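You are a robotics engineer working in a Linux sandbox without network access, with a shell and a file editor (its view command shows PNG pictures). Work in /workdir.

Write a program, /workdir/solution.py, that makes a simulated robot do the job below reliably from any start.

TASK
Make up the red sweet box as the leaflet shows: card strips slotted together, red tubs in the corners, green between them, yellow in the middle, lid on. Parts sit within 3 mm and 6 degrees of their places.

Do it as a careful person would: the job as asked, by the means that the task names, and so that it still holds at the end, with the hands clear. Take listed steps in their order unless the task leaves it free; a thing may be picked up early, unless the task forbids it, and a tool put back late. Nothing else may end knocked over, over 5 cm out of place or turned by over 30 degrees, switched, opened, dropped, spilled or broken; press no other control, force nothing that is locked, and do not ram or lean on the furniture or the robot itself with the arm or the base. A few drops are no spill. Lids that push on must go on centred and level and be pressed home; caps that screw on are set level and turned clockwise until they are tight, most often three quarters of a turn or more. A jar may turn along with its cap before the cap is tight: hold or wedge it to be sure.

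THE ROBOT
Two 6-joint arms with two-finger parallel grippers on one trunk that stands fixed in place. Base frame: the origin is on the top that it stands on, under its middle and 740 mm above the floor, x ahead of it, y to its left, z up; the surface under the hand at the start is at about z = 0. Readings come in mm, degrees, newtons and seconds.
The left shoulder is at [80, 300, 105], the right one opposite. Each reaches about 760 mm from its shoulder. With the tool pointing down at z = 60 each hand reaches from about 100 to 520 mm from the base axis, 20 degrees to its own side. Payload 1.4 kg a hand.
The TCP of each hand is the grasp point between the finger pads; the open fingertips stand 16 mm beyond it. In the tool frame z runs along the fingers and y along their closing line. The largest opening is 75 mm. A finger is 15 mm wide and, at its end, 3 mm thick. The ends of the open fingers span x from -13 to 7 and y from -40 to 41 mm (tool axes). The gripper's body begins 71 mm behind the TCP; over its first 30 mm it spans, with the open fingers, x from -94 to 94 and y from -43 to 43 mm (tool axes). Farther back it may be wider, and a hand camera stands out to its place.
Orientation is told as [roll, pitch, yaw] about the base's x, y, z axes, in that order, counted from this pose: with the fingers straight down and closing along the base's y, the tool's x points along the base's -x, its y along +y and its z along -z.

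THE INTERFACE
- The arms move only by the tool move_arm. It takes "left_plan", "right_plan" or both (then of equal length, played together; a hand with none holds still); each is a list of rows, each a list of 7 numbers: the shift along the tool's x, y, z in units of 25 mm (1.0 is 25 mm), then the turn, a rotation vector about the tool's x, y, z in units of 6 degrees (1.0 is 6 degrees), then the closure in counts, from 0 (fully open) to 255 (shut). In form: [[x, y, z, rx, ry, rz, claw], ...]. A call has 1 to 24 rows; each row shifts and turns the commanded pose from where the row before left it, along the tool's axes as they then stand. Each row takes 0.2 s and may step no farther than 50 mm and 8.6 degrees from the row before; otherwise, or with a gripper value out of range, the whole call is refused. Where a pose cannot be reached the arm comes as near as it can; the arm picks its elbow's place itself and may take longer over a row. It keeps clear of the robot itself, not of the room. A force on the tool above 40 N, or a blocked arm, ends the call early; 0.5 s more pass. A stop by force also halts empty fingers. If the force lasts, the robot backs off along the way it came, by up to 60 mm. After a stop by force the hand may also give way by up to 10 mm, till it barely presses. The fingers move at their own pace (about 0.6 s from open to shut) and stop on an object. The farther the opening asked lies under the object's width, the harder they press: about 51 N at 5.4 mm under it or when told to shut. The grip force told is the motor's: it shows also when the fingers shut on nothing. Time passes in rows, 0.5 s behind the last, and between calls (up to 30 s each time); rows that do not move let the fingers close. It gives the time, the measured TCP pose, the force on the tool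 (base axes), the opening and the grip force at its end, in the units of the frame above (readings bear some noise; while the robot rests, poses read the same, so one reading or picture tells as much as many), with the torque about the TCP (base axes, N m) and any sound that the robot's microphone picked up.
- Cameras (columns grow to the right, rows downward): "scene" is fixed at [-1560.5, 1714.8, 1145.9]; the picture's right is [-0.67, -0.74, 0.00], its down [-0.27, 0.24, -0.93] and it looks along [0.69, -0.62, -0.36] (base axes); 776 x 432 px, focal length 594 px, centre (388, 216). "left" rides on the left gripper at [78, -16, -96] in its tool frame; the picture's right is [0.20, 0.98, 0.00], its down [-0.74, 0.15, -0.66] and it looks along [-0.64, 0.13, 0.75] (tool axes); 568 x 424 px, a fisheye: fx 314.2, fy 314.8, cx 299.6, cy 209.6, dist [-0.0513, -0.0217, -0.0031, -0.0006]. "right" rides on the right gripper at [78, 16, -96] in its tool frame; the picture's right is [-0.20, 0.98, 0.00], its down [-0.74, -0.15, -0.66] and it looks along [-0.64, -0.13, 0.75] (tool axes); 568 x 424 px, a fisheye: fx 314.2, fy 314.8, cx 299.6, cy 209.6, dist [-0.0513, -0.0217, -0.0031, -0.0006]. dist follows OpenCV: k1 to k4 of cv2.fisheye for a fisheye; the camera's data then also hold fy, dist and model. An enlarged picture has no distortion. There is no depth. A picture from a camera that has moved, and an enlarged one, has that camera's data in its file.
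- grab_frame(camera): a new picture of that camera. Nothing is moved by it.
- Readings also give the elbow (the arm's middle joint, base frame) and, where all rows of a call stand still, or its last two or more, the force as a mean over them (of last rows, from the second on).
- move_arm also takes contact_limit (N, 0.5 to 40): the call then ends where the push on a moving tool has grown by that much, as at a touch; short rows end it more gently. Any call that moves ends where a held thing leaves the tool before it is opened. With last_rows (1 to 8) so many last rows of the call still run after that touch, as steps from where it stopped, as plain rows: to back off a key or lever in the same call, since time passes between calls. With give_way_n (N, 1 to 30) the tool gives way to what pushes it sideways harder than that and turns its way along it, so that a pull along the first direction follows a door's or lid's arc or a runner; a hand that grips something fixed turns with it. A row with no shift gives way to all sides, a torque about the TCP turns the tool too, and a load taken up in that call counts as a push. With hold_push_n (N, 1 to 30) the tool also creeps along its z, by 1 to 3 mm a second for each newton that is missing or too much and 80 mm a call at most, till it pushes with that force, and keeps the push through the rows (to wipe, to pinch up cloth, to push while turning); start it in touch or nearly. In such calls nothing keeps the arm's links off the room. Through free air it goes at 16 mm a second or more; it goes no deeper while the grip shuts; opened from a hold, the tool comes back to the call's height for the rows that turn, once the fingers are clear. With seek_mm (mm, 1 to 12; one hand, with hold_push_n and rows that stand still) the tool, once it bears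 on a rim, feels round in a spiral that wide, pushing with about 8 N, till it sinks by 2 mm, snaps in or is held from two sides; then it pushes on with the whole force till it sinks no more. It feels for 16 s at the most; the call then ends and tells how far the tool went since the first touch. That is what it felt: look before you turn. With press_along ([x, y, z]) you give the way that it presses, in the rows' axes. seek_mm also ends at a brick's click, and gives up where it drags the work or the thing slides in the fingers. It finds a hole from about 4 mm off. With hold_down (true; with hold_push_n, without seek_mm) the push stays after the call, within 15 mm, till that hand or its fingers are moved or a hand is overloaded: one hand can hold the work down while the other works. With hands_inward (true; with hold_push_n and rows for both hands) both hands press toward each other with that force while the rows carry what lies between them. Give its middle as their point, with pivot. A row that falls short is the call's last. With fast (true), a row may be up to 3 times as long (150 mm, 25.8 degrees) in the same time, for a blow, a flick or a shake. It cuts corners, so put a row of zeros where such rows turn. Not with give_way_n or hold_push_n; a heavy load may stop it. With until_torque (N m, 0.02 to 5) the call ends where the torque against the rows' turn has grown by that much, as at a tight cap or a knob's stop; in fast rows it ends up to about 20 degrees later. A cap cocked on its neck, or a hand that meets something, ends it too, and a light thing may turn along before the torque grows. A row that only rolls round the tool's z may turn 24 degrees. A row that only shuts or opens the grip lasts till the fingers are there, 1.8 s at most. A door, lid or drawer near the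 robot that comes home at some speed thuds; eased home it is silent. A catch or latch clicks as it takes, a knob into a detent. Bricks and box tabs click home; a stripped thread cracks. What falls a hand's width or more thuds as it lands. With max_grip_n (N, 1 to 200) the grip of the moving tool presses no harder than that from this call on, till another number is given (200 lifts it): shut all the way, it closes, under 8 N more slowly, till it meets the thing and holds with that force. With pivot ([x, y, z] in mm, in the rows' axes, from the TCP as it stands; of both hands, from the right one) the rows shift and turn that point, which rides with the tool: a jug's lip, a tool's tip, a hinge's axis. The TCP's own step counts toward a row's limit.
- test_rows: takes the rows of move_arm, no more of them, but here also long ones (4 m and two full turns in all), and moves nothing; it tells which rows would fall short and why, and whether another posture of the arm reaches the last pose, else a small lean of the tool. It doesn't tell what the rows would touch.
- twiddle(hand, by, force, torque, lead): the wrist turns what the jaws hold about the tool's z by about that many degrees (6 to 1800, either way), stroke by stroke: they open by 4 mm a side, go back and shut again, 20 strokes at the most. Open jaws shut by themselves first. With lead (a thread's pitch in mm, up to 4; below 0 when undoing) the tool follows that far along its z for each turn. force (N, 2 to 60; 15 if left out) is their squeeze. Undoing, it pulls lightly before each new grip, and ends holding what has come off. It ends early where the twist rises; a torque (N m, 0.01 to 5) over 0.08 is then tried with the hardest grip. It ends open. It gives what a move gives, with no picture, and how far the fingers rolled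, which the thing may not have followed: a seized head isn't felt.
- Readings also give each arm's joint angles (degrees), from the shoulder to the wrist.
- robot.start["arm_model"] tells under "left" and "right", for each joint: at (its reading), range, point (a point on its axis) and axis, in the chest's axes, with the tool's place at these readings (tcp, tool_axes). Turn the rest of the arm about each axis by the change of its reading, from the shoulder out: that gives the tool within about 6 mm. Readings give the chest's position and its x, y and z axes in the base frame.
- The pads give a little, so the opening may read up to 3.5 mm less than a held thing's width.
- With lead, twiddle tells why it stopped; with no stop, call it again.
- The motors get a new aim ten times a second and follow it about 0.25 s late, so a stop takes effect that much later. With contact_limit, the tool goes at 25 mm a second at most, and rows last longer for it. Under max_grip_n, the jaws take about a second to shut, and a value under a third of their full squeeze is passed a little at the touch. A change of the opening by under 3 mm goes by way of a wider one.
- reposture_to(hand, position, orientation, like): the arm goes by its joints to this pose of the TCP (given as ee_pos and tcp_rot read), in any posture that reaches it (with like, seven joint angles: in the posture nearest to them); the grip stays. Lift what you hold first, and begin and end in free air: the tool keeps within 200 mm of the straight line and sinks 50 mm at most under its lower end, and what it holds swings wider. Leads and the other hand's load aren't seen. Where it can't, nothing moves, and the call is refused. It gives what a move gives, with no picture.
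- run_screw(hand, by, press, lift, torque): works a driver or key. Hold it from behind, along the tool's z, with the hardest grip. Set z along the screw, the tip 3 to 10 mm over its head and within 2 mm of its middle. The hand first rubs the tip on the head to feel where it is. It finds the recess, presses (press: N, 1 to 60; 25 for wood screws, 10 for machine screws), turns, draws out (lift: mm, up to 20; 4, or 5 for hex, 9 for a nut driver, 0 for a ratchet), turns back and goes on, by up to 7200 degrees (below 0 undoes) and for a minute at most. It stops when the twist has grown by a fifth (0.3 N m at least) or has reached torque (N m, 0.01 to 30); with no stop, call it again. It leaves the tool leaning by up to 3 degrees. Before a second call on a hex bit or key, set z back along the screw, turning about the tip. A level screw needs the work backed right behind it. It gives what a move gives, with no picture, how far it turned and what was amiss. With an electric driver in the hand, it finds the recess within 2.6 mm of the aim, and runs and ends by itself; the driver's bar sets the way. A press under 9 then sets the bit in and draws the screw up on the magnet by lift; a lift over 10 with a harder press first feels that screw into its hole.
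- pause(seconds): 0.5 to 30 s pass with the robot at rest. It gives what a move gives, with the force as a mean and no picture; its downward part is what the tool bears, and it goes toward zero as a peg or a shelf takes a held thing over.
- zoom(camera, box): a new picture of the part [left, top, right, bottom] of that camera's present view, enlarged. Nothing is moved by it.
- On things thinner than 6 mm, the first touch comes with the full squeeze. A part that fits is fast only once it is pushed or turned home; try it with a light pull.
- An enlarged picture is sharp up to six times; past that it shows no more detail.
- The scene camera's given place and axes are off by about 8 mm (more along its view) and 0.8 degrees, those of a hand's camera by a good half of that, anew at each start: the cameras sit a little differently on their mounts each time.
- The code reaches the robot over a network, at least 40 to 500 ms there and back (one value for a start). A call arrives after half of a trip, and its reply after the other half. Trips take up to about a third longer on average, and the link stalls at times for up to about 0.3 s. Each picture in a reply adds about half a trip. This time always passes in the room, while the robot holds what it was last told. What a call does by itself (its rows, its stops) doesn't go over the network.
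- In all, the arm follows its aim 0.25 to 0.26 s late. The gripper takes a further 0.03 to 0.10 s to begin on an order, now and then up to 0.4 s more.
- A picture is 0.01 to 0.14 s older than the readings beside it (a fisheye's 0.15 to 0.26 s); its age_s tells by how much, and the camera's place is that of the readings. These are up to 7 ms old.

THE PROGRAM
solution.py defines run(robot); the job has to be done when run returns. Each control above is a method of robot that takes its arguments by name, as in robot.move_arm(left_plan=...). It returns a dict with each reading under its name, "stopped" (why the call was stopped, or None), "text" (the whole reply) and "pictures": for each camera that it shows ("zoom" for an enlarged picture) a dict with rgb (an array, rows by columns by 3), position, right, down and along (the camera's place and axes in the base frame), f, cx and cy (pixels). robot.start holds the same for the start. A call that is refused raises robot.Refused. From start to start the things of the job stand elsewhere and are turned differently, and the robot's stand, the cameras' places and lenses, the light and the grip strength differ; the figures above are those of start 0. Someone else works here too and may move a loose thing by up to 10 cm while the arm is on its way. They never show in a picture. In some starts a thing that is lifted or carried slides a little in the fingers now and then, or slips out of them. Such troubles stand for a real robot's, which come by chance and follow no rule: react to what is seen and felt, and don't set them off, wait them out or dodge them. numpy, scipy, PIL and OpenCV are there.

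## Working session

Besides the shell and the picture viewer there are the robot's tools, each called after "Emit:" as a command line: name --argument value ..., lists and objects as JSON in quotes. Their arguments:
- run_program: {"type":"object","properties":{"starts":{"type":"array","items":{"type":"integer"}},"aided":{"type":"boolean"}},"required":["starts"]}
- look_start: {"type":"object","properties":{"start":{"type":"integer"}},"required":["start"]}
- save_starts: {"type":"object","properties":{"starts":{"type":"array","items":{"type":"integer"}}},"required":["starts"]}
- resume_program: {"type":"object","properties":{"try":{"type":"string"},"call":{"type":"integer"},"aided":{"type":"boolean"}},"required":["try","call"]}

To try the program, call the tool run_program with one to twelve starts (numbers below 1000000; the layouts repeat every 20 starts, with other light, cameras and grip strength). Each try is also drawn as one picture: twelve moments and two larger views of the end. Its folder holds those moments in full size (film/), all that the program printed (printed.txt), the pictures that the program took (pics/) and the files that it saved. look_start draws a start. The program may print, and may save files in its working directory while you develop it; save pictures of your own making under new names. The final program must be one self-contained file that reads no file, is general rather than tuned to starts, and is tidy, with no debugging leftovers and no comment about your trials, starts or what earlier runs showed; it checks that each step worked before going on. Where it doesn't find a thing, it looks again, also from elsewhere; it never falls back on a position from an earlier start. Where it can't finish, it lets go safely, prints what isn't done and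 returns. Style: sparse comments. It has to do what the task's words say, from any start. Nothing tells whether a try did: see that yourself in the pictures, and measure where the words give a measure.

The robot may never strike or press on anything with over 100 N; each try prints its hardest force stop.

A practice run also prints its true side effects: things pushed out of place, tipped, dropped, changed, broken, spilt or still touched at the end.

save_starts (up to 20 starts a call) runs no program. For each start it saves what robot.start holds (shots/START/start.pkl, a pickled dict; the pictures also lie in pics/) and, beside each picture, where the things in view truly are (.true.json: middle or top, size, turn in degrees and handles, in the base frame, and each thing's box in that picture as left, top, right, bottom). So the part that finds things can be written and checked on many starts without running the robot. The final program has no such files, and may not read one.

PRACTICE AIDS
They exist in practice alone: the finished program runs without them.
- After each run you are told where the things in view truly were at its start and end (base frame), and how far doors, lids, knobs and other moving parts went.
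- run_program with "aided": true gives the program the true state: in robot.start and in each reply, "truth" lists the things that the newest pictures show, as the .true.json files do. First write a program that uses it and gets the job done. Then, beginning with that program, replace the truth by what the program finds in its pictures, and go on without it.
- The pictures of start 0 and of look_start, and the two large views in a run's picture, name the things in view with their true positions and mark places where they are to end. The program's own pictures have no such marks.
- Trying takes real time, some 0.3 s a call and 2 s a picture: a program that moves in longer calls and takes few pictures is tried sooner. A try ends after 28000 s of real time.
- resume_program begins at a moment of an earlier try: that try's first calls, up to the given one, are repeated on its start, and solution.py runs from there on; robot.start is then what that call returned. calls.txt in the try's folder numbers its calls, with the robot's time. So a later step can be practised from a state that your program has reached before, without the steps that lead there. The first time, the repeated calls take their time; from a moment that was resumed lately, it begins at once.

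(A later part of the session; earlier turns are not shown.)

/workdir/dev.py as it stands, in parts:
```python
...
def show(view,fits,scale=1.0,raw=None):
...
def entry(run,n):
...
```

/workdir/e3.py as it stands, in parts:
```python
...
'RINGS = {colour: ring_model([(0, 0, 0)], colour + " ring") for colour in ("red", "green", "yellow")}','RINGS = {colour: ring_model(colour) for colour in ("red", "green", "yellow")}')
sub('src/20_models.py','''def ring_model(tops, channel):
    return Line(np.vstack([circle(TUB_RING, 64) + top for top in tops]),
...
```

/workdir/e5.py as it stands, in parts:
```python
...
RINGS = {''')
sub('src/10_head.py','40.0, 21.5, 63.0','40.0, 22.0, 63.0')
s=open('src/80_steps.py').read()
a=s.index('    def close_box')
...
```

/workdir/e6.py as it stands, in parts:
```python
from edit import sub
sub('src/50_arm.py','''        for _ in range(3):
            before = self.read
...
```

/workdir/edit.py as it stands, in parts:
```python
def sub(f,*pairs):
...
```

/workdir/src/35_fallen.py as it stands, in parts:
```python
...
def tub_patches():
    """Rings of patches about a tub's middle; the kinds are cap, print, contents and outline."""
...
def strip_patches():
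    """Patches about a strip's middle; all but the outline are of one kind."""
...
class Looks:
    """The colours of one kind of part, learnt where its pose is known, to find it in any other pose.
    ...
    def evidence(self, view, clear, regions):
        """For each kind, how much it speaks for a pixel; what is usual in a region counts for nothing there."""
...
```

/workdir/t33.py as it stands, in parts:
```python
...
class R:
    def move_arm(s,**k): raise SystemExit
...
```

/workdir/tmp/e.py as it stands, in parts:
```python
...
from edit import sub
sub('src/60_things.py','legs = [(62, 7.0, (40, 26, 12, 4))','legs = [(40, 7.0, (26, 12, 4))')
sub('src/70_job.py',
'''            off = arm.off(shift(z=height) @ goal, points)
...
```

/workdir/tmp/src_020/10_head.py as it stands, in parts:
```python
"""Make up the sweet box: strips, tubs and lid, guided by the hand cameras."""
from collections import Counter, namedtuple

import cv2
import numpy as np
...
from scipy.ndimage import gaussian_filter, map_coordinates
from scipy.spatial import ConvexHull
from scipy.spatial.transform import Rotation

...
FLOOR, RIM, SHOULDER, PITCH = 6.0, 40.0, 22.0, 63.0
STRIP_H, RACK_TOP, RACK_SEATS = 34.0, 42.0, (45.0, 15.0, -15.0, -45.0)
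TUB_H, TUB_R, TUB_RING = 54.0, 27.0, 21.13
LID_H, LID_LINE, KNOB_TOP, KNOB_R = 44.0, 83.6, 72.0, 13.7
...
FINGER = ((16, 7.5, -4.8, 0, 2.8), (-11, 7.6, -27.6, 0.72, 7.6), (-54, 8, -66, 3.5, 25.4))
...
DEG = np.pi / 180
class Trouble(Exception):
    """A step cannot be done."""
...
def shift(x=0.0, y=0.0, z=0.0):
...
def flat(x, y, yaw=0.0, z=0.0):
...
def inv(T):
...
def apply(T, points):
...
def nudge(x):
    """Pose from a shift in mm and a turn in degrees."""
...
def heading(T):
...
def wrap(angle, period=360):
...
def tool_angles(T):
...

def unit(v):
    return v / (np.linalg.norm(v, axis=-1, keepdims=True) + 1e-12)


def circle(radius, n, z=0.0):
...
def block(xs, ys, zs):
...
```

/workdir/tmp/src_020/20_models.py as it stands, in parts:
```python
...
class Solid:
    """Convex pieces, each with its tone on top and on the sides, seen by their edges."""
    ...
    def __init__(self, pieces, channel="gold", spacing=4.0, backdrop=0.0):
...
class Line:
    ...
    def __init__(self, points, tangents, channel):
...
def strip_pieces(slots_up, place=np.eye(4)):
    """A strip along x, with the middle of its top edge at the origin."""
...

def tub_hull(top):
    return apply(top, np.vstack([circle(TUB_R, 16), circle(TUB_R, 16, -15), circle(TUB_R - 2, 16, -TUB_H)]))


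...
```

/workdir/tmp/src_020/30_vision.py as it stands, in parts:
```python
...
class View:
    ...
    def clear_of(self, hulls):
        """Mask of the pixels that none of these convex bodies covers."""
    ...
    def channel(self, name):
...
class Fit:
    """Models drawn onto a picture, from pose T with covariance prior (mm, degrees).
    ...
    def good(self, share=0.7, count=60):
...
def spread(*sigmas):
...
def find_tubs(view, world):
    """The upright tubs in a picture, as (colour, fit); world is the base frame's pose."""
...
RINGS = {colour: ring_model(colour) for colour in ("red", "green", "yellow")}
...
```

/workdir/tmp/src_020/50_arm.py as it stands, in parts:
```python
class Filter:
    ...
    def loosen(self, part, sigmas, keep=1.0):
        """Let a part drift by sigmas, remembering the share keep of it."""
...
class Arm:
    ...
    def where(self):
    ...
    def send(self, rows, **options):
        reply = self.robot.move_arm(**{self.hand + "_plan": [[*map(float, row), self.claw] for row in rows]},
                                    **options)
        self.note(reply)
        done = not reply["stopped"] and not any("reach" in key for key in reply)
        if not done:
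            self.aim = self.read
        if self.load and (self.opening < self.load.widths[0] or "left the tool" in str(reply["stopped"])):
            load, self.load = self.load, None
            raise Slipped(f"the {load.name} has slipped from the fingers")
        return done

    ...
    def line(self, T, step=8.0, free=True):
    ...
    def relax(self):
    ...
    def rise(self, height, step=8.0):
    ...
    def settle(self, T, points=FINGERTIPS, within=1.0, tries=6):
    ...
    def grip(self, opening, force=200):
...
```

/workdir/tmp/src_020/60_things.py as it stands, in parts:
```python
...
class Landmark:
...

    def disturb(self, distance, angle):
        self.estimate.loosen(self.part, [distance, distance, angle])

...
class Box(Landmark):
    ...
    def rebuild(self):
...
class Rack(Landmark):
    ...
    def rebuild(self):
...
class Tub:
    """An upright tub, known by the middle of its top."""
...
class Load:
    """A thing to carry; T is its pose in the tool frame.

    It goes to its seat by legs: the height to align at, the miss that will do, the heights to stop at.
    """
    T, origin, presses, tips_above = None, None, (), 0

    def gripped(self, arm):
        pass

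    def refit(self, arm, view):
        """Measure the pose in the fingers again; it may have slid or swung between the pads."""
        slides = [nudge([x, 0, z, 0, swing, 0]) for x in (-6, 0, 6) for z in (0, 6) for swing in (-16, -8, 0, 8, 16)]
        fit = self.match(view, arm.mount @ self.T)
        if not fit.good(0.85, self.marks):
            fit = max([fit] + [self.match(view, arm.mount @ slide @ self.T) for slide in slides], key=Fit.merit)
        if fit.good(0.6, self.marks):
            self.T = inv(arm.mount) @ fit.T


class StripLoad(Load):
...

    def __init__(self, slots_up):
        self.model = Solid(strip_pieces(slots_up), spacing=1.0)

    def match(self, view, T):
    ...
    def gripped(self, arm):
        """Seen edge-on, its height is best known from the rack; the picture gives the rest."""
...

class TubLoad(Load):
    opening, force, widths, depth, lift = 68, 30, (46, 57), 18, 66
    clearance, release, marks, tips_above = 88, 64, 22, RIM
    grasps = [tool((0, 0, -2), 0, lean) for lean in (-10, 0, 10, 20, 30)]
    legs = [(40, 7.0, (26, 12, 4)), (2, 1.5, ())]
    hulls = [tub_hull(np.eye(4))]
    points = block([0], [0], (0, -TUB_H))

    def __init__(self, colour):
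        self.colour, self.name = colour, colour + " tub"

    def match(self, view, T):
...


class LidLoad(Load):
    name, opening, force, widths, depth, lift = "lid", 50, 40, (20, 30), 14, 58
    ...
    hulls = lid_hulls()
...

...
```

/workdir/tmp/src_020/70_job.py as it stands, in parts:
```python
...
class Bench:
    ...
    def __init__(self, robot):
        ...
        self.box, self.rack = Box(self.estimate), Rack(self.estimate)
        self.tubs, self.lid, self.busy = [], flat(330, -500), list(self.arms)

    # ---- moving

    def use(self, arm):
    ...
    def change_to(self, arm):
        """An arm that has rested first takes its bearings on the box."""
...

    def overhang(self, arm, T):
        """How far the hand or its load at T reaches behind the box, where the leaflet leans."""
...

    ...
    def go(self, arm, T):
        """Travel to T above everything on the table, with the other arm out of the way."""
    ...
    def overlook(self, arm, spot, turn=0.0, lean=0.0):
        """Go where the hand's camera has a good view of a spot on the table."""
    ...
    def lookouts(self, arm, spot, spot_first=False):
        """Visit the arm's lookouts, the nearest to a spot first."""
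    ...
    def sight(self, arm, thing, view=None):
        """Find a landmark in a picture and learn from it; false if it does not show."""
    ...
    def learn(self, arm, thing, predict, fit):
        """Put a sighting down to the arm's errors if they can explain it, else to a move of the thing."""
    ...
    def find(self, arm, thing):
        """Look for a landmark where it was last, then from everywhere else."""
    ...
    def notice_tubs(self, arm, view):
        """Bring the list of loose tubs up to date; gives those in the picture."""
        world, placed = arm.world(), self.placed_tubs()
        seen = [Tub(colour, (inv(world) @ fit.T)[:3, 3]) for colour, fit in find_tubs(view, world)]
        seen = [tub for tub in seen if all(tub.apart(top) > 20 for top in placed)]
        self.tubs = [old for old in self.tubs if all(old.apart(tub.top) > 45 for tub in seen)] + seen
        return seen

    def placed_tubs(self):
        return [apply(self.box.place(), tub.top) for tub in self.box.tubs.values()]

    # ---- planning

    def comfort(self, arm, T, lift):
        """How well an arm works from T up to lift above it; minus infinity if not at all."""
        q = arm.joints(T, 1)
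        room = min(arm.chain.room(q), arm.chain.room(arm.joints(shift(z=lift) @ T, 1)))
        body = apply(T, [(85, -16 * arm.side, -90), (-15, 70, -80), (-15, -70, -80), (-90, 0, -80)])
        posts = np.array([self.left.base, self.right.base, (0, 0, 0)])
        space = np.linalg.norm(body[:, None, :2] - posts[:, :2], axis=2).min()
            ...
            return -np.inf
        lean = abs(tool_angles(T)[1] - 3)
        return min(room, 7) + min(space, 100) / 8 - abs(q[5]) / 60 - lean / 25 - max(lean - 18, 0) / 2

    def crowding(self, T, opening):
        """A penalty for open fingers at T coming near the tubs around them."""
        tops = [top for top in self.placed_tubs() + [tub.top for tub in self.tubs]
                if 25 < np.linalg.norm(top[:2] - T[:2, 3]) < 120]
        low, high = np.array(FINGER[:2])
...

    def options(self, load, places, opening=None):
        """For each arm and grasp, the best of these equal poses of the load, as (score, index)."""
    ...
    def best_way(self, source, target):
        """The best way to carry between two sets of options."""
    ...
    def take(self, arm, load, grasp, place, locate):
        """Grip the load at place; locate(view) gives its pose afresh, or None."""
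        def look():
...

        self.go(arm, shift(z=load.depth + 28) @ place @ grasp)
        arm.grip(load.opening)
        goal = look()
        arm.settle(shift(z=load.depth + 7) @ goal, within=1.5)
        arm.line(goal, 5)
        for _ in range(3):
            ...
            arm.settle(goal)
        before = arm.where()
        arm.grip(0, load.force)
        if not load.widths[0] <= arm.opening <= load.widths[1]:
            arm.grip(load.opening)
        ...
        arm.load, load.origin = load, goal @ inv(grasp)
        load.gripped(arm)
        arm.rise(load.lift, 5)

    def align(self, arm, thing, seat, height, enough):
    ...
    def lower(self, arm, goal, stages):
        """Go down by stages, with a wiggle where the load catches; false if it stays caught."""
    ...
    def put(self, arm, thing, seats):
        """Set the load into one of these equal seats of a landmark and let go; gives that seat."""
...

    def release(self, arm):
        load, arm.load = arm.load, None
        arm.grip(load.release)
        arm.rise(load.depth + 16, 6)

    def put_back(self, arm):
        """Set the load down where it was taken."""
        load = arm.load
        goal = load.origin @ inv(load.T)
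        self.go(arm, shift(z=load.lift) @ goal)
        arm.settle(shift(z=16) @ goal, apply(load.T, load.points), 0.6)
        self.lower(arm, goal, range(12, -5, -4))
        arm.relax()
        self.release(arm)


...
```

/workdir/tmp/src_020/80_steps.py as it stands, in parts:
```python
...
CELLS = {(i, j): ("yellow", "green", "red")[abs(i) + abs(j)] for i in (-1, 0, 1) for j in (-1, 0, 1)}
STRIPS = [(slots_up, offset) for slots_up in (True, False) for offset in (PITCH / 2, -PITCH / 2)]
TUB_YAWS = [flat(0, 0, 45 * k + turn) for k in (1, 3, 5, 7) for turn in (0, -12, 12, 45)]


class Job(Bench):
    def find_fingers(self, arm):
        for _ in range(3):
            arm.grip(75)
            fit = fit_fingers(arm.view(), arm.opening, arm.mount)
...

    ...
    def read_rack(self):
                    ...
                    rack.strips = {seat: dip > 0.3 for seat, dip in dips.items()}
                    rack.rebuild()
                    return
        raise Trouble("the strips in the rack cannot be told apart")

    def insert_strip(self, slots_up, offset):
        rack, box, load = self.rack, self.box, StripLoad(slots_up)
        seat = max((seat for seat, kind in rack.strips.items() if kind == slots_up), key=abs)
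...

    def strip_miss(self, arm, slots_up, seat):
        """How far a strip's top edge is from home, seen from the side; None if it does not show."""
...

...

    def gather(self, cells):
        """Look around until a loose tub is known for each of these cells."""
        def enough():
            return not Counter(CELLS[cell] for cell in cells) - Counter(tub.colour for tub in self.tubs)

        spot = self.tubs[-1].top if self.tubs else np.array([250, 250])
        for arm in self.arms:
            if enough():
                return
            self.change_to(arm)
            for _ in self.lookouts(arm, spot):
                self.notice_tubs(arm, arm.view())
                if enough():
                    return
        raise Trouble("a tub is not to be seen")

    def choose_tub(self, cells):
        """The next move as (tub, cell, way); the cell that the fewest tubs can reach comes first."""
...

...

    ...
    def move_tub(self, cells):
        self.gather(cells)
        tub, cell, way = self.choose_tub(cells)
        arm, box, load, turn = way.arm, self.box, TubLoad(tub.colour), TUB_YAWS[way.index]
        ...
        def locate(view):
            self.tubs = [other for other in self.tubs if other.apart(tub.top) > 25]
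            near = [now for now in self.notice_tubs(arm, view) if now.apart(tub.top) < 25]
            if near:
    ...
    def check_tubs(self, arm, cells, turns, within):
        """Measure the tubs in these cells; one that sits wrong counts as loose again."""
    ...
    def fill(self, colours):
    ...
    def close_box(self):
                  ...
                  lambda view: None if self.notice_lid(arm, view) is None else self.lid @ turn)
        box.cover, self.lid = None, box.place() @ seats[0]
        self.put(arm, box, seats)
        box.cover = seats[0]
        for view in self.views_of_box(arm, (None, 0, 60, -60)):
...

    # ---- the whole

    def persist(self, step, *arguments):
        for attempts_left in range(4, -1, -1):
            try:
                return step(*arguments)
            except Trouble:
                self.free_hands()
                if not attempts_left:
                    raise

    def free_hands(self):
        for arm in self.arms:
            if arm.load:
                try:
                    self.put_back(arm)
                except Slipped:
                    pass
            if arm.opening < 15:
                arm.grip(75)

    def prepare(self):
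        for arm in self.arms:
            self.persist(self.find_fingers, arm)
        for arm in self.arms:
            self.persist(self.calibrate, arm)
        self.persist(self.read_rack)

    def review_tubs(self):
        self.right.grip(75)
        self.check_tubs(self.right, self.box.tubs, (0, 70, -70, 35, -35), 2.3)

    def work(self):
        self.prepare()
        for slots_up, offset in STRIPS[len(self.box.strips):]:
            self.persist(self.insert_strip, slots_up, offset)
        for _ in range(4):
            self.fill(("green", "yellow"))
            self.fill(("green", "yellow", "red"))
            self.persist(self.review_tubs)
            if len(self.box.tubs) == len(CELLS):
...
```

```bash
cd /workdir && python3 - <<'P'
from edit import sub
sub('src/10_head.py',
'from scipy.spatial import ConvexHull\n','from scipy.spatial import ConvexHull, distance\n',
'TUB_H, TUB_R, TUB_RING = 54.0, 27.0, 21.13','TUB_H, TUB_R, TUB_RING, TRAY_H = 54.0, 27.0, 21.13, 13.0',
'''def unit(v):''','''def tilt(T):
    return np.arccos(np.clip(T[2, 2], -1, 1)) / DEG


def backed(T, way):
    """A tool pose drawn back upward, square to the closing line."""
    return shift(*way * unit(np.array([0, 0, 1]) - T[2, 1] * T[:3, 1])) @ T


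def unit(v):''')
sub('src/20_models.py',
'''def tub_hull(top):''','''def hand_points(opening):
    """Points all over the fingers, the gripper's body and the camera."""
    sections, points = np.array(FINGER[::-1]), []
    for z in np.linspace(16, -54, 16):
        near, far, inner, outer = (np.interp(z, sections[:, 0], column) for column in sections.T[1:])
        outline = [*np.linspace((near, outer), (far, inner + 1), 5), (near, inner)]
        points += [(x, side * (opening / 2 + y), z) for x, y in outline for side in (-1, 1)]
    return np.vstack([points, block(np.linspace(-94, 20, 7), np.linspace(-94, 94, 11), (-71, -100)),
                      block((45, 70, 94), (-35, -12, 12, 35), (-75, -110))])


def slabs(T, half_x, half_y, zs):
    """A block in short pieces, which follow the fisheye's bend."""
    xs, ys = (np.linspace(-half, half, int(half / 28) + 2) for half in (half_x, half_y))
    return [apply(T, block(x, y, zs)) for x in zip(xs, xs[1:]) for y in zip(ys, ys[1:])]


def tub_hull(top):''')
sub('src/60_things.py',
'''    def disturb(self, distance, angle):
        self.estimate.loosen(self.part, [distance, distance, angle])''','''    def disturb(self, way, angle):
        self.estimate.loosen(self.part, [way, way, angle])''',
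'''    T, origin, presses, tips_above = None, None, (), 0
''','''    T, origin, presses, tips_above, sink = None, None, (), 0, 0
''',
'''    def __init__(self, slots_up):
        self.model = Solid(strip_pieces(slots_up), spacing=1.0)
''','''    def __init__(self, slots_up):
        self.slots_up, self.model = slots_up, Solid(strip_pieces(slots_up), spacing=1.0)
''',
'''class TubLoad(Load):''','''class FlatStrip(Load):
    """A strip that lies flat is taken by its edges, too lightly to buckle it."""
    name, opening, force, widths, depth, lift = "strip", 50, 3, (29, 37), 14, 60
    clearance, release, sink = 78, 56, 7
    grasps = [shift(x, 0, -STRIP_H / 2) @ nudge([0, 0, 0, side * 90, 0, 0]) @ shift(z=2.5) @ tool((0, 0, 0), yaw, lean)
              @ shift(z=-16) for x in (-62, -48, 48, 62) for side in (-1, 1) for yaw in (0, 180) for lean in (0, 15)]
    hulls = StripLoad.hulls
    points = hulls[0]


class TubLoad(Load):''',
'''class LidLoad(Load):''','''class FallenTub(TubLoad):
    """A tub in any pose, taken across its side or end to end."""
    opening, release, depth, lift, points = 72, 74, 30, 60, TubLoad.hulls[0]
    grasps = [tool((0, 0, -depth), yaw, lean, roll) @ shift(z=-short) for yaw in range(0, 360, 12) for short in (0, 8)
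              for depth, roll, leans in ((9, 0, range(-180, 180, 12)), (27, 0, range(-180, 180, 12)), (27, 90, [0]))
              for lean in leans]


class LidLoad(Load):''')
sub('src/70_job.py',
'''        self.tubs, self.lid, self.busy = [], flat(330, -500), list(self.arms)
''','''        self.tubs, self.lid, self.busy = [], flat(330, -500), list(self.arms)
        self.stands, self.hint = [], np.array([250, 250])
        self.looks = {colour: Looks(tub_patches()) for colour in RINGS} | {"strip": Looks(strip_patches())}
''',
'''    def overhang(self, arm, T):''','''    def nearest_first(self, spot):
        return sorted(self.arms, key=lambda arm: np.linalg.norm(arm.base[:2] - spot[:2]))

    def overhang(self, arm, T):''',
'''        world, placed = arm.world(), self.placed_tubs()
        seen = [Tub(colour, (inv(world) @ fit.T)[:3, 3]) for colour, fit in find_tubs(view, world)]
        seen = [tub for tub in seen if all(tub.apart(top) > 20 for top in placed)]
        self.tubs = [old for old in self.tubs if all(old.apart(tub.top) > 45 for tub in seen)] + seen
        return seen
''','''        world, placed = arm.world(), self.placed_tubs()
        found = sorted(find_tubs(view, world), key=lambda find: np.linalg.norm(find[1].T[:3, 3]))
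        seen, clear = [], view.hand
        for colour, fit in found:
            tub = Tub(colour, (inv(world) @ fit.T)[:3, 3])
            if all(tub.apart(top) > 20 for top in placed):
                seen.append(tub)
                self.looks[colour].learn(view, fit.T @ shift(z=-TUB_H / 2), clear)
            clear = clear & view.clear_of([tub_hull(fit.T)])
        self.tubs = [old for old in self.tubs if all(old.apart(tub.top) > 45 for tub in seen)] + seen
        return seen

    def forget_tub(self, tub):
        self.tubs = [other for other in self.tubs if other.apart(tub.top) > 25]
''',
'''    def comfort(self, arm, T, lift):
        """How well an arm works from T up to lift above it; minus infinity if not at all."""''',
'''    def comfort(self, arm, T, lift):
        lean = abs(tool_angles(T)[1] - 3)
        return self.reach(arm, T, lift) - lean / 25 - max(lean - 18, 0) / 2

    def reach(self, arm, T, lift):
        """How well an arm works from T up to lift above it; minus infinity if not at all."""''',
'''        lean = abs(tool_angles(T)[1] - 3)
        return min(room, 7) + min(space, 100) / 8 - abs(q[5]) / 60 - lean / 25 - max(lean - 18, 0) / 2
''','''        return min(room, 7) + min(space, 100) / 8 - abs(q[5]) / 60
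''',
'''        self.go(arm, shift(z=load.depth + 28) @ place @ grasp)
        arm.grip(load.opening)
        goal = look()
        arm.settle(shift(z=load.depth + 7) @ goal, within=1.5)
''','''        self.go(arm, backed(place @ grasp, load.depth + 28))
        arm.grip(load.opening)
        goal = look()
        arm.settle(backed(goal, load.depth + 7), within=1.5)
''',
'''        before = arm.where()
        arm.grip(0, load.force)
''','''        if load.sink:
            arm.line(backed(goal, -load.sink), 3, free=False)
            arm.relax()
        before = arm.where()
        arm.grip(0, load.force)
''',
'''        load.gripped(arm)
        arm.rise(load.lift, 5)
''','''        load.gripped(arm)
''',
'''        arm.rise(load.depth + 16, 6)
''','''        arm.line(backed(arm.where(), load.depth + 16), 6)
''',
'''        self.go(arm, shift(z=load.lift) @ goal)
        arm.settle(shift(z=16) @ goal, apply(load.T, load.points), 0.6)
        self.lower(arm, goal, range(12, -5, -4))
        arm.relax()
        self.release(arm)
''','''        self.set_down(arm, goal)
''',
'''    def put_back(self, arm):
        """Set the load down where it was taken."""
        load = arm.load
        goal = load.origin @ inv(load.T)
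        self.set_down(arm, goal)
''','''    def set_down(self, arm, goal):
        load = arm.load
        self.go(arm, shift(z=load.lift) @ goal)
        arm.settle(shift(z=16) @ goal, apply(load.T, load.points), 0.6)
        self.lower(arm, goal, range(12, -5, -4))
        arm.relax()
        self.release(arm)

    def free_hands(self):
        """Put loads back where they were taken, or else on whatever lies below."""
        for arm in self.arms:
            with suppress(Trouble):
                if arm.load:
                    self.set_down(arm, arm.load.origin @ inv(arm.load.T))
            with suppress(Trouble):
                while arm.load:
                    height = arm.where()[2, 3]
                    arm.rise(-8, 3)
                    if arm.where()[2, 3] > height - 3:
                        self.release(arm)
            if arm.opening < 15 and not arm.load:
                arm.grip(40)
''',
'''    def release(self, arm):''','''    def release(self, arm):''')
sub('src/10_head.py','from collections import Counter, namedtuple\n','from collections import Counter, namedtuple\nfrom contextlib import suppress\n')
sub('src/50_arm.py',
'''        reply = self.robot.move_arm(**{self.hand + "_plan": [[*map(float, row), self.claw] for row in rows]},
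                                    **options)
''','''        try:
            reply = self.robot.move_arm(**{self.hand + "_plan": [[*map(float, row), self.claw] for row in rows]},
                                        **options)
        except self.robot.Refused as refusal:
            raise Trouble(f"the {self.hand} arm refused a move: {refusal}") from refusal
''')
P
cat > src/75_rescue.py <<'P'
# ---------------------------------------------------------------- picking up what has fallen

class Rescue(Bench):
    def obstacles(self):
        """What stands on the table, as upright prisms: place, half sizes, rounding and height."""
        box, rack = self.box.place(), self.rack.place()
        return ([(box, (104, 104), 0, FLOOR), (rack, (100, 62), 0, 8),
                 (self.lid, (104, 104), 0, LID_H), (self.lid, (0, 0), 18, KNOB_TOP)]
                + [(box @ flat(0, 0, 90 * side) @ shift(98.5), (5.5, 104), 0, RIM) for side in range(4)]
                + [(box @ seat, (92, 1.5), 0, RIM) for _, seat in self.box.strips]
                + [(rack @ shift(x), (8, 59), 0, 20) for x in (-66, 66)]
                + [(rack @ shift(y=seat), (92, 1.5), 0, RACK_TOP) for seat in self.rack.strips]
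                + [(shift(*top), (0, 0), TUB_R, top[2]) for top in self.tub_tops()]
                + [(shift(*top), (0, 0), 62, TRAY_H) for top in self.stands])

    def space(self, points):
        """How far each set of points keeps from the table and what is on it."""
        least = points[..., 2]
        for place, half, rounding, top in self.obstacles():
            out = np.abs((points - place[:3, 3]) @ place[:3, :2]) - half
            aside = np.linalg.norm(np.maximum(out, 0), axis=-1) + np.minimum(out.max(-1), 0) - rounding
            above = points[..., 2] - top
            least = np.minimum(least, np.where(np.minimum(aside, above) > 0, np.hypot(aside, above), np.maximum(aside, above)))
        return least.min(-1)

    def glance(self, arm, kind, view=None):
        """A sight for Looks, without the known things that a fallen part could be taken for."""
        view, world = view or arm.view(), arm.world()
        box, rack = world @ self.box.place(), world @ self.rack.place()
        known = [tub_hull(world @ shift(*top)) for top in self.tub_tops()] + slabs(world @ self.lid, 104, 104, (0, LID_H))
        regions = []
        if kind == "strip":
            strips = [box @ seat for _, seat in self.box.strips] + [rack @ shift(y=seat, z=RACK_TOP) for seat in self.rack.strips]
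            known += [hull for T in strips for hull in slabs(T, 92, 2, (0, -STRIP_H))]
            known += [hull for side in range(4) for hull in slabs(box @ flat(0, 0, 90 * side) @ shift(94), 6, 100, (SHOULDER, RIM))]
        else:
            regions = [1 - view.clear_of(slabs(box, half, half, zs)) for half, zs in ((106, (0, SHOULDER)), (94, (24, RIM)))]
        return view, world, self.looks[kind].evidence(view, view.hand & view.clear_of(known), regions)

    def seek(self, kind):
        """A fallen part's middle, and the pictures from three sides that confirm it."""
        def locate(sights, spot, radius):
            return self.looks[kind].locate(sights, np.r_[spot[:2] - radius, lowest], np.r_[spot[:2] + radius, 80])

        lowest = 0 if kind == "strip" else 24
        for arm in self.nearest_first(self.hint):
            self.change_to(arm)
            for _ in self.lookouts(arm, self.hint, True):
                middle, score = locate([self.glance(arm, kind)], arm.where()[:3, 3], 130)
                if score > 0.7:
                    sights = []
                    for turn in (0, 60, -60):
                        self.overlook(arm, middle[:3, 3], turn)
                        sights.append(self.glance(arm, kind))
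                    middle, score = locate(sights, middle[:3, 3], 60)
                    if score > 0.7:
                        self.hint = middle[:3, 3]
                        return middle, sights
        raise Trouble(f"the missing {kind if kind == 'strip' else kind + ' tub'} is not to be seen")

    def free_grasps(self, load, place, most_roll):
        """The ways to grip a load among the other things, as (score, arm, grasp)."""
        poses = place @ np.array(load.grasps)
        usable = np.flatnonzero((poses[:, 2, 2] < -0.6) & (np.abs(poses[:, 2, 1]) < np.sin(most_roll * DEG)))
        points = hand_points(load.opening)
        spaces = self.space(points @ poses[usable, :3, :3].transpose(0, 2, 1) + poses[usable, None, :3, 3])
        ways = [(min(space, 6) + min(self.reach(arm, poses[k], 45), 15) / 2 - self.overhang(arm, poses[k]) / 10
                 - 5 * abs(poses[k, 2, 1]), arm, load.grasps[k])
                for k, space in zip(usable, spaces) if space > -1 for arm in self.arms]
        return sorted((way for way in ways if way[0] > -np.inf), key=lambda way: -way[0])

    # ---- tubs

    def right_tub(self, colour):
        """Find a tub that has fallen over and stand it up; false if others are in the way."""
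        def worth(way):
            score, _, grasp = way
            lean = np.arctan2(-grasp[2, 0], -grasp[2, 2]) / DEG if abs(grasp[2, 1]) < 0.5 else 90
            return score - min(max(lean - 35, -20 - lean, 0) / 6, 9)

        def locate(view):
            now, score = self.looks[colour].locate([self.glance(arm, colour, view)], middle[:3, 3] - 12, middle[:3, 3] + 12)
            return place if score > 0.4 else None

        self.tubs = [tub for tub in self.tubs if tub.colour]
        middle, _ = self.seek(colour)
        load, place = FallenTub(colour), middle @ shift(z=TUB_H / 2)
        ways = self.free_grasps(load, place, 28)
        if not ways:
            self.tubs.append(Tub(None, middle[:3, 3] + (0, 0, TUB_R + 5)))
            return False
        _, arm, grasp = max(ways, key=worth)
        self.change_to(arm)
        self.take(arm, load, grasp, place, locate)
        arm.rise(load.lift, 5)
        self.set_down(arm, self.stand(arm))
        self.hint = arm.where()[:3, 3]
        return True

    def stand(self, arm):
        """Where to let go of a tub so that it stands, or else lies with its cap toward the arm."""
        load, hand = arm.load, hand_points(arm.load.release)
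        spots = block(range(130, 420, 25), range(-450, 451, 25), [0])
        spots = spots[self.space(spots[:, None] + np.vstack([circle(48, 16, 3), circle(20, 4, 3)])) > 2]
        spots = np.vstack([spots, self.rack.place()[:3, 3] + (0, 0, 8)])
        spots = spots[np.abs(np.linalg.norm(spots[:, :2] - arm.base[:2], axis=1) - 290) < 120]
        spots = spots[np.argsort(-self.space(spots[:, None] + (0, 0, 45)), kind="stable")[:30]]
        goals = []
        for T in (tool((0, 0, 0), yaw, lean) for yaw in range(0, 360, 30) for lean in range(-35, 50, 5)):
            tub = T @ load.T
            foot = np.r_[apply(tub, (0, 0, -TUB_H))[:2], apply(tub, load.points)[:, 2].min() - 2]
            for spot in spots:
                lying = 10 + abs(tilt(tub) - 90) / 10 + 3 * tub[:2, 2] @ unit(spot[:2] - arm.base[:2])
                goals.append(((tilt(tub) / 5 if tilt(tub) < 30 else lying) + 3 * T[2, 2], shift(*spot - foot) @ T))
        for _, goal in sorted(goals, key=lambda goal: goal[0]):
            if self.reach(arm, goal, 45) > 11 and self.space(apply(goal, hand)) > 5 and not self.overhang(arm, goal):
                return goal
        raise Trouble("there is no room to stand the tub up")

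    # ---- strips

    def trace_strip(self, model, sights, place):
        """Refine a strip's pose by its edges in several pictures; gives a merit too."""
        for reach in (8, 4):
            merit = 0
            for view, world, *_ in sights:
                fit = Fit(view, [(model, view.hand)], world @ place, spread(5, 2, 2, 5, 1, 1), reach)
                if fit.good(0.4, 30):
                    place, merit = inv(world) @ fit.T, merit + fit.merit()
        return merit, place

    def retake_strip(self, load):
        """Find the stray strip and get it between the fingers by its top edge; gives the arm."""
        def locate(view):
            merit, now = self.trace_strip(model, [(view, arm.world())], place)
            return now if merit else None

        model = Solid(strip_pieces(load.slots_up), spacing=2.0)
        middle, sights = self.seek("strip")
        guesses = [middle @ nudge([x, 0, 0, flip, 0, 0]) @ shift(z=STRIP_H / 2) for x in (-18, -6, 6, 18) for flip in (0, 180)]
        _, place = max((self.trace_strip(model, sights, guess) for guess in guesses), key=lambda trace: trace[0])
        load.grasps = [tool((0, 0, 0), yaw, lean) for yaw in (0, 180) for lean in (-10, 0, 10, 20)]
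        for _, arm, grasp in self.free_grasps(load, place, 50):
            self.change_to(arm)
            self.take(arm, load, grasp, place, locate)
            arm.rise(load.lift, 5)
            return arm
        flat_load = FlatStrip()
        for _, arm, grasp in self.free_grasps(flat_load, place, 50):
            meeting = self.meeting(arm, grasp, load.grasps)
            if meeting:
                taker = self.left if arm is self.right else self.right
                self.change_to(arm)
                self.take(arm, flat_load, grasp, place, locate)
                arm.rise(flat_load.lift, 5)
                giver, arm, (place, grasp) = arm, taker, meeting
                self.go(giver, place @ inv(flat_load.T))
                place, self.busy = giver.where() @ flat_load.T, [arm]
                self.go(arm, backed(place @ grasp, 90))
                self.take(arm, load, grasp, place, locate)
                load.origin = flat_load.origin
                self.release(giver)
                self.busy = [giver, arm]
                return arm
        raise Trouble("the fallen strip cannot be gripped")

    def meeting(self, giver, hold, grasps):
        """Where one hand holds out a strip for the other, and the other's grasp; or None."""
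        taker = self.left if giver is self.right else self.right
        held, best = apply(hold, hand_points(FlatStrip.release)), (-np.inf, None)
        for grasp in grasps:
            apart = distance.cdist(held, apply(grasp, hand_points(StripLoad.opening))).min()
            for x in (220, 300) if apart > 15 else ():
                for yaw in range(0, 360, 30):
                    for roll in (-55, -45, -35, 35, 45, 55):
                        place = flat(x, 0, yaw, 135) @ nudge([0, 0, 0, roll, 0, 0])
                        if (place @ hold)[1, 2] * giver.side < -0.35:
                            score = min(self.reach(giver, place @ hold, 20), self.reach(taker, place @ grasp, 40))
                            best = max(best, (score + min(apart, 40) / 10 - abs(abs(roll) - 45) / 20, (place, grasp)),
                                       key=lambda option: option[0])
        return best[1]
P
python3 - <<'P'
from edit import sub
s=open('src/80_steps.py').read()
a=s.index('    def insert_strip('); b=s.index('    def strip_miss(')
s=s[:a]+'''    def take_strip(self, load, seats):
        rack, box = self.rack, self.box
        seat = max((seat for seat, kind in rack.strips.items() if kind == load.slots_up), key=abs)
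        sources = [shift(y=seat, z=RACK_TOP) @ turn for turn in END_FOR_END]
        way = self.best_way(self.options(load, [rack.place() @ T for T in sources]),
                            self.options(load, [box.place() @ T for T in seats]))
        if way.score == -np.inf:
            raise Trouble("no arm reaches both rack and box")
        arm, source = way.arm, sources[way.index]
        self.take(arm, load, load.grasps[way.grasp], rack.place() @ source,
                  lambda view: rack.place() @ source if self.sight(arm, rack, view) else None)
        del rack.strips[seat]
        rack.rebuild()
        rack.disturb(1, 0.5)
        arm.rise(load.lift, 5)
        return arm

    def insert_strip(self, slots_up, offset):
        box, load = self.box, StripLoad(slots_up)
        seats = [flat(0, 0, 0 if slots_up else 90) @ shift(y=offset, z=RIM) @ turn for turn in END_FOR_END]
        stray = len(box.strips) + len(self.rack.strips) < len(STRIPS)
        arm = self.retake_strip(load) if stray else self.take_strip(load, seats)
        seat = self.put(arm, box, seats)
        box.strips.append((slots_up, seat))
        box.rebuild()
        miss = self.strip_miss(arm, slots_up, seat)
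        if miss is None or abs(miss[2]) + 92 * DEG * abs(miss[4]) > 2.5:
            box.strips.pop()
            box.rebuild()
            raise Trouble("a strip is not home")

'''+s[b:]
a=s.index('    def gather('); b=s.index('    def choose_tub(')
s=s[:a]+'''    def gather(self, cells):
        """Look around for a loose tub for each of these cells; gives the colours that are lacking."""
        def lacking():
            return list(Counter(CELLS[cell] for cell in cells) - Counter(tub.colour for tub in self.tubs))

        for arm in self.nearest_first(self.hint):
            if lacking():
                self.change_to(arm)
                for _ in self.lookouts(arm, self.hint, True):
                    self.notice_tubs(arm, arm.view())
                    if not lacking():
                        break
        return lacking()

'''+s[b:]
a=s.index('    # ---- the whole')
s=s[:a]+'''    # ---- the whole

    def persist(self, step, *arguments):
        """Try a step several times; a part that is lost is sought where the hand was."""
        for attempts_left in range(5, -1, -1):
            try:
                return step(*arguments)
            except Trouble:
                if not attempts_left:
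                    raise
                self.free_hands()
                self.hint = self.busy[-1].where()[:3, 3]

    def prepare(self):
        for arm in self.arms:
            self.persist(self.find_fingers, arm)
        self.persist(self.calibrate, self.left)
        self.persist(self.gather, CELLS)
        self.stands = [tub.top for tub in self.tubs]
        self.persist(self.calibrate, self.right)
        self.persist(self.read_rack)
        self.persist(self.find_lid)

    def review_tubs(self):
        self.right.grip(75)
        self.check_tubs(self.right, self.box.tubs, (0, 70, -70, 35, -35), 2.3)

    def work(self):
        self.prepare()
        for slots_up, offset in STRIPS[len(self.box.strips):]:
            self.persist(self.insert_strip, slots_up, offset)
        for _ in range(4):
            self.fill(("green", "yellow"))
            self.fill(("green", "yellow", "red"))
            self.persist(self.review_tubs)
            if len(self.box.tubs) == len(CELLS):
                break
        else:
            raise Trouble("the tubs do not stay in their cells")
        self.persist(self.close_box)
        self.closed = True

    def leave(self):
        with suppress(Trouble):
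            self.free_hands()
        self.persist(self.use, None)

    def undone(self):
        counts = {"strips": len(STRIPS) - len(self.box.strips), "tubs": len(CELLS) - len(self.box.tubs), "lid": 1 - self.closed}
        return ", ".join(f"{count} {name}" for name, count in counts.items() if count)


def run(robot):
    job = Job(robot)
    try:
        job.work()
        print("The box is made up.")
    except Trouble as trouble:
        print(f"Not done: {job.undone()} not in place, because {trouble}.")
    finally:
        with suppress(Trouble):
            job.leave()
'''
open('src/80_steps.py','w').write(s)
sub('src/80_steps.py',
'class Job(Bench):\n','class Job(Rescue):\n    closed = False\n\n',
'TUB_YAWS = ','END_FOR_END = [flat(0, 0, 0), flat(0, 0, 180)]\nTUB_YAWS = ',
'''                    rack.rebuild()
                    return
''','''                    rack.rebuild()
                    for seat in RACK_SEATS:
                        middle = arm.world() @ rack.place() @ shift(y=seat, z=RACK_TOP - STRIP_H / 2)
                        self.looks["strip"].learn(view, middle, view.hand & (view.channel("yellow") > 0.3))
                    return
''',
'''        self.gather(cells)
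        tub, cell, way''','''        lacking = self.gather(cells)
        if lacking:
            if self.right_tub(lacking[0]):
                return
            cells = [cell for cell in CELLS if cell not in self.box.tubs]
        tub, cell, way''',
'''            self.tubs = [other for other in self.tubs if other.apart(tub.top) > 25]
''','''            self.forget_tub(tub)
''',
'''        self.tubs = [other for other in self.tubs if other.apart(tub.top) > 25]
''','''        self.forget_tub(tub)
        arm.rise(load.lift, 5)
''',
'''        box.cover, self.lid = None, box.place() @ seats[0]
''','''        box.cover, self.lid = None, box.place() @ seats[0]
        arm.rise(load.lift, 5)
''')
sub('src/70_job.py',
'''    # ---- planning
''','''    def tub_tops(self):
        return self.placed_tubs() + [tub.top for tub in self.tubs]

    # ---- planning
''',
'''        tops = [top for top in self.placed_tubs() + [tub.top for tub in self.tubs]
                if 25 < np.linalg.norm(top[:2] - T[:2, 3]) < 120]''','''        tops = [top for top in self.tub_tops() if 25 < np.linalg.norm(top[:2] - T[:2, 3]) < 120]''')
P
./build.sh
```

```text
2102 lines
```

```bash
cd /workdir && python3 - <<'P'
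from edit import sub
sub('src/60_things.py','clearance, release, sink = 78, 56, 7','clearance, release, sink = 78, 56, 9')
sub('src/70_job.py','''                if arm.load:
                    self.set_down(''','''                if arm.load and arm.load.origin is not None:
                    self.set_down(''','arm.grip(40)','arm.grip(75)')
s=open('src/75_rescue.py').read()
a=s.index('    def trace_strip('); b=s.index('    def meeting(')
s=s[:a]+'''    def retake_strip(self, load):
        """Find the stray strip and get it between the fingers by its top edge; gives the arm."""
        def take(arm, load, grasp, place):
            self.take(arm, load, grasp, place, lambda view: trace_strip(model, [(view, arm.world())], place)[1])

        model = Solid(strip_pieces(load.slots_up), spacing=2.0)
        middle, sights = self.seek("strip")
        guesses = [middle @ nudge([x, 0, 0, flip, 0, 0]) @ shift(z=STRIP_H / 2) for x in (-18, -6, 6, 18) for flip in (0, 180)]
        _, place = max((trace_strip(model, sights, guess) for guess in guesses), key=lambda trace: trace[0])
        if place is None:
            raise Trouble("the missing strip is not to be seen")
        load.grasps = [tool((0, 0, 0), yaw, lean) for yaw in (0, 180) for lean in (-10, 0, 10, 20)]
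        for _, arm, grasp in self.free_grasps(load, place, 50):
            self.change_to(arm)
            take(arm, load, grasp, place)
            arm.rise(load.lift, 5)
            return arm
        # It lies flat: one hand lifts it by its edges and passes it to the other.
        lying = FlatStrip()
        for _, giver, hold in self.free_grasps(lying, place, 50):
            taker = self.left if giver is self.right else self.right
            meeting, grasp = self.meeting(giver, hold, taker, load.grasps)
            if meeting is not None:
                self.change_to(giver)
                take(giver, lying, hold, place)
                giver.rise(lying.lift, 5)
                self.go(giver, meeting @ inv(lying.T))
                meeting, self.busy = giver.where() @ lying.T, [taker]
                self.go(taker, backed(meeting @ grasp, 90))
                take(taker, load, grasp, meeting)
                load.origin, self.busy = None, [giver, taker]
                self.release(giver)
                giver.line(shift(y=80 * giver.side) @ giver.where())
                return taker
        raise Trouble("the fallen strip cannot be gripped")

'''+s[b:]
open('src/75_rescue.py','w').write(s)
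sub('src/75_rescue.py','''    def meeting(self, giver, hold, grasps):
        """Where one hand holds out a strip for the other, and the other's grasp; or None."""
        taker = self.left if giver is self.right else self.right
        held, best = apply(hold, hand_points(FlatStrip.release)), (-np.inf, None)''','''    def meeting(self, giver, hold, taker, grasps):
        """Where one hand best holds out a strip for the other, and the other's grasp."""
        held, best = apply(hold, hand_points(FlatStrip.release)), (-np.inf, (None, None))''')
open('src/35_fallen.py','a').write('''

def trace_strip(model, sights, place):
    """A merit and a strip's pose, refined by its edges in several pictures; None if they do not show."""
    for reach in (12, 4):
        merit = 0
        for view, world, *_ in sights:
            fit = Fit(view, [(model, view.hand)], world @ place, spread(5, 3, 3, 5, 1.5, 1.5), reach)
            if fit.good(0.4, 30):
                place, merit = inv(world) @ fit.T, merit + fit.merit()
    return merit, place if merit else None
''')
P
cat > t43.py <<'P'
from dev import *
import sys
class R: Refused=KeyError
def job(run,s,strips=4):
    r=R(); r.start=pickle.load(open(f'shots/{s}/start.pkl','rb')); j=Job(r)
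    L=pickle.load(open(f'runs/{run}/log.pkl','rb')); e=L[-1]
    for t in (j.box,j.rack):
        P=e['places'][t.name]; j.estimate.x[t.part]=*P[:2,3],heading(P); t.known=True
    j.lid=[x['lid'] for x in L if abs(x['lid'][0,3]-330)>1e-6][0]
    for x in L[20:60]:
        if x['hand']=='left' and not x['load'] and len(j.tubs)<9 and not x['tubs']:
            _,v,w=entry(run,x['n']); j.left.world=lambda:w; j.notice_tubs(j.left,v)
    j.stands=[t.top for t in j.tubs]; j.box.strips=e['strips'][:strips]; j.rack.strips=dict.fromkeys(RACK_SEATS[strips+1:],False)
    return j
rng=np.random.default_rng(0)
def worth(way):
    score,_,grasp=way
    lean=np.arctan2(-grasp[2,0],-grasp[2,2])/DEG if abs(grasp[2,1])<0.5 else 90
    return score-min(max(lean-35,-20-lean,0)/6,9)
if __name__=='__main__':
  for run,s in (('018_start13',13),('018_start8',8),('018_start11',11)):
    j=job(run,s); all_=list(j.tubs); print(run,len(all_))
    for k in range(9):
        j.tubs=[t for t in all_[1:] if rng.random()<.6]; yaw=rng.uniform(0,360)
        if k%3==0: p=all_[0].top*[1,1,0]+[0,0,34]; what='tray'; ti=88
        elif k%3==1: p=apply(j.box.place(),[63*rng.integers(-1,2),63*rng.integers(-1,2),48]); what='cell'; ti=rng.choice([42,120,66])
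        else: p=np.array([rng.uniform(130,180),rng.uniform(-100,100),26]); what='table'; ti=88
        place=flat(*p[:2],yaw,p[2])@nudge([0,0,0,0,ti,0])@shift(z=27); load=FallenTub('red'); t0=time.time()
        ways=j.free_grasps(load,place,28)
        if not ways: print(what,ti,'none');continue
        sc,arm,g=max(ways,key=worth); load.T=inv(g); arm.load=load
        try: G=j.stand(arm); r=f'set {G[:3,3].round()} {tool_angles(G).round()} tilt {tilt(G@load.T):.0f}'
        except Trouble as t: r=t
        arm.load=None
        print(what,p.round(),'cap',round(wrap(yaw)),ti,arm.hand,'space %.1f'%j.space(apply(place@g,hand_points(72))),tool_angles(place@g).round(),r,'%.1fs'%(time.time()-t0))
P
python3 t43.py
```

```text
018_start13 9
tray [188.  46.  34.] cap -164 88 left space 8.6 [-164.  -52.    0.] set [151. 448.  36.] [30. 35.  0.] tilt 1 0.9s
cell [ 194. -220.   48.] cap -165 120 right space 0.0 [15. -0.  0.] set [ 135. -438.   36.] [-30. -30.   0.] tilt 90 0.4s
table [163.  38.  26.] cap -113 88 right space 1.7 [67. 52.  0.] set [ 158. -448.   54.] [ 30. -35.   0.] tilt 1 0.4s
tray [188.  46.  34.] cap 129 88 left space 4.1 [-51.  40.   0.] set [156. 451.  40.] [-150.  -35.    0.] tilt 13 0.7s
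cell [ 254. -154.   48.] cap 30 66 left space 5.9 [ 19. -29. -13.] set [152. 448.  54.] [30. 35.  0.] tilt 1 0.9s
table [133. -19.  26.] cap 83 88 left space 6.8 [-97.  28.   0.] set [145. 444.  37.] [ 30. -35.   0.] tilt 25 0.8s
tray [188.  46.  34.] cap 38 88 left space 11.2 [-142.   16.    0.] set [254. 410.  37.] [30. 20.  0.] tilt 92 0.7s
cell [ 191. -157.   48.] cap -18 66 right space 6.1 [-18. -30.   0.] set [ 152. -452.   54.] [30. 35.  0.] tilt 1 0.7s
table [176.  94.  26.] cap -98 88 left space 3.7 [-98. -28.   0.] set [156. 451.  40.] [30. 45.  0.] tilt 15 0.5s
018_start8 9
tray [448. 103.  34.] cap 173 88 right space 5.8 [173. -40.   0.] set [ 127. -127.   54.] [30. 45.  0.] tilt 3 0.8s
cell [ 446. -140.   48.] cap -96 120 right space -0.9 [-96. -48.   0.] set [ 136. -122.   43.] [30. 45.  0.] tilt 27 0.6s
table [147. -14.  26.] cap 24 88 left space 12.4 [ 24. -28.   0.] set [160. 453.  58.] [30. 45.  0.] tilt 15 1.1s
tray [448. 103.  34.] cap -149 88 left space 11.0 [31. 28.  0.] set [142. 107.  60.] [-150.  -35.    0.] tilt 25 0.9s
cell [318. -82.  48.] cap 133 42 right space 6.3 [133. -42.   0.] set [ 155. -450.   47.] [-150.   -0.    0.] tilt 0 1.1s
table [148. -84.  26.] cap 4 88 left space 9.6 [  4. -28.   0.] set [161. 453.  35.] [30. 45.  0.] tilt 15 1.2s
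tray [448. 103.  34.] cap 155 88 right space 4.2 [148. -27. -14.] set [ 131. -124.   40.] [30. 45.  0.] tilt 15 0.8s
cell [381. -79.  48.] cap 124 66 right space 6.0 [124. -30.   0.] set [ 127. -127.   54.] [30. 35.  0.] tilt 1 0.9s
table [142. -72.  26.] cap -50 88 right space 12.3 [-50. -28.  -0.] set [ 135. -122.   58.] [30. 45.  0.] tilt 15 1.1s
018_start11 9
tray [366. 153.  34.] cap -171 88 left space 10.7 [ 9. 40.  0.] set [135. 128.  58.] [-150.  -35.    0.] tilt 13 0.8s
cell [ 383. -108.   48.] cap 115 120 right space 0.0 [115.  -0.   0.] set [150.  63.  36.] [-30.  30.   0.] tilt 90 1.4s
table [133.  45.  26.] cap 140 88 left space 8.9 [-40.  40.   0.] set [135.   3.  34.] [-150.  -35.    0.] tilt 13 1.1s
tray [366. 153.  34.] cap 26 88 left space 10.1 [26. -4.  0.] set [177. 425.  37.] [180.  -5.   0.] tilt 89 0.9s
cell [381.  18.  48.] cap 166 120 right space -0.8 [166. -12.   0.] set [ 130. -450.   38.] [180.  15.   0.] tilt 93 1.2s
table [170.  -4.  26.] cap -13 88 right space 8.1 [167.  28.   0.] set [ 140. -119.   37.] [-150.  -35.    0.] tilt 25 0.9s
tray [366. 153.  34.] cap -2 88 left space 13.3 [-2. -4.  0.] set [ 90. 148.  37.] [150.  -5.   0.] tilt 89 1.0s
cell [318.  17.  48.] cap 116 66 left space 5.3 [-78.  41.  14.] set [134. -75.  55.] [  0. -25.   0.] tilt 1 0.8s
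table [165.  64.  26.] cap 50 88 left space 6.4 [ 46. -16. -12.] set [161. 453.  43.] [30. 45.  0.] tilt 27 1.0s
```

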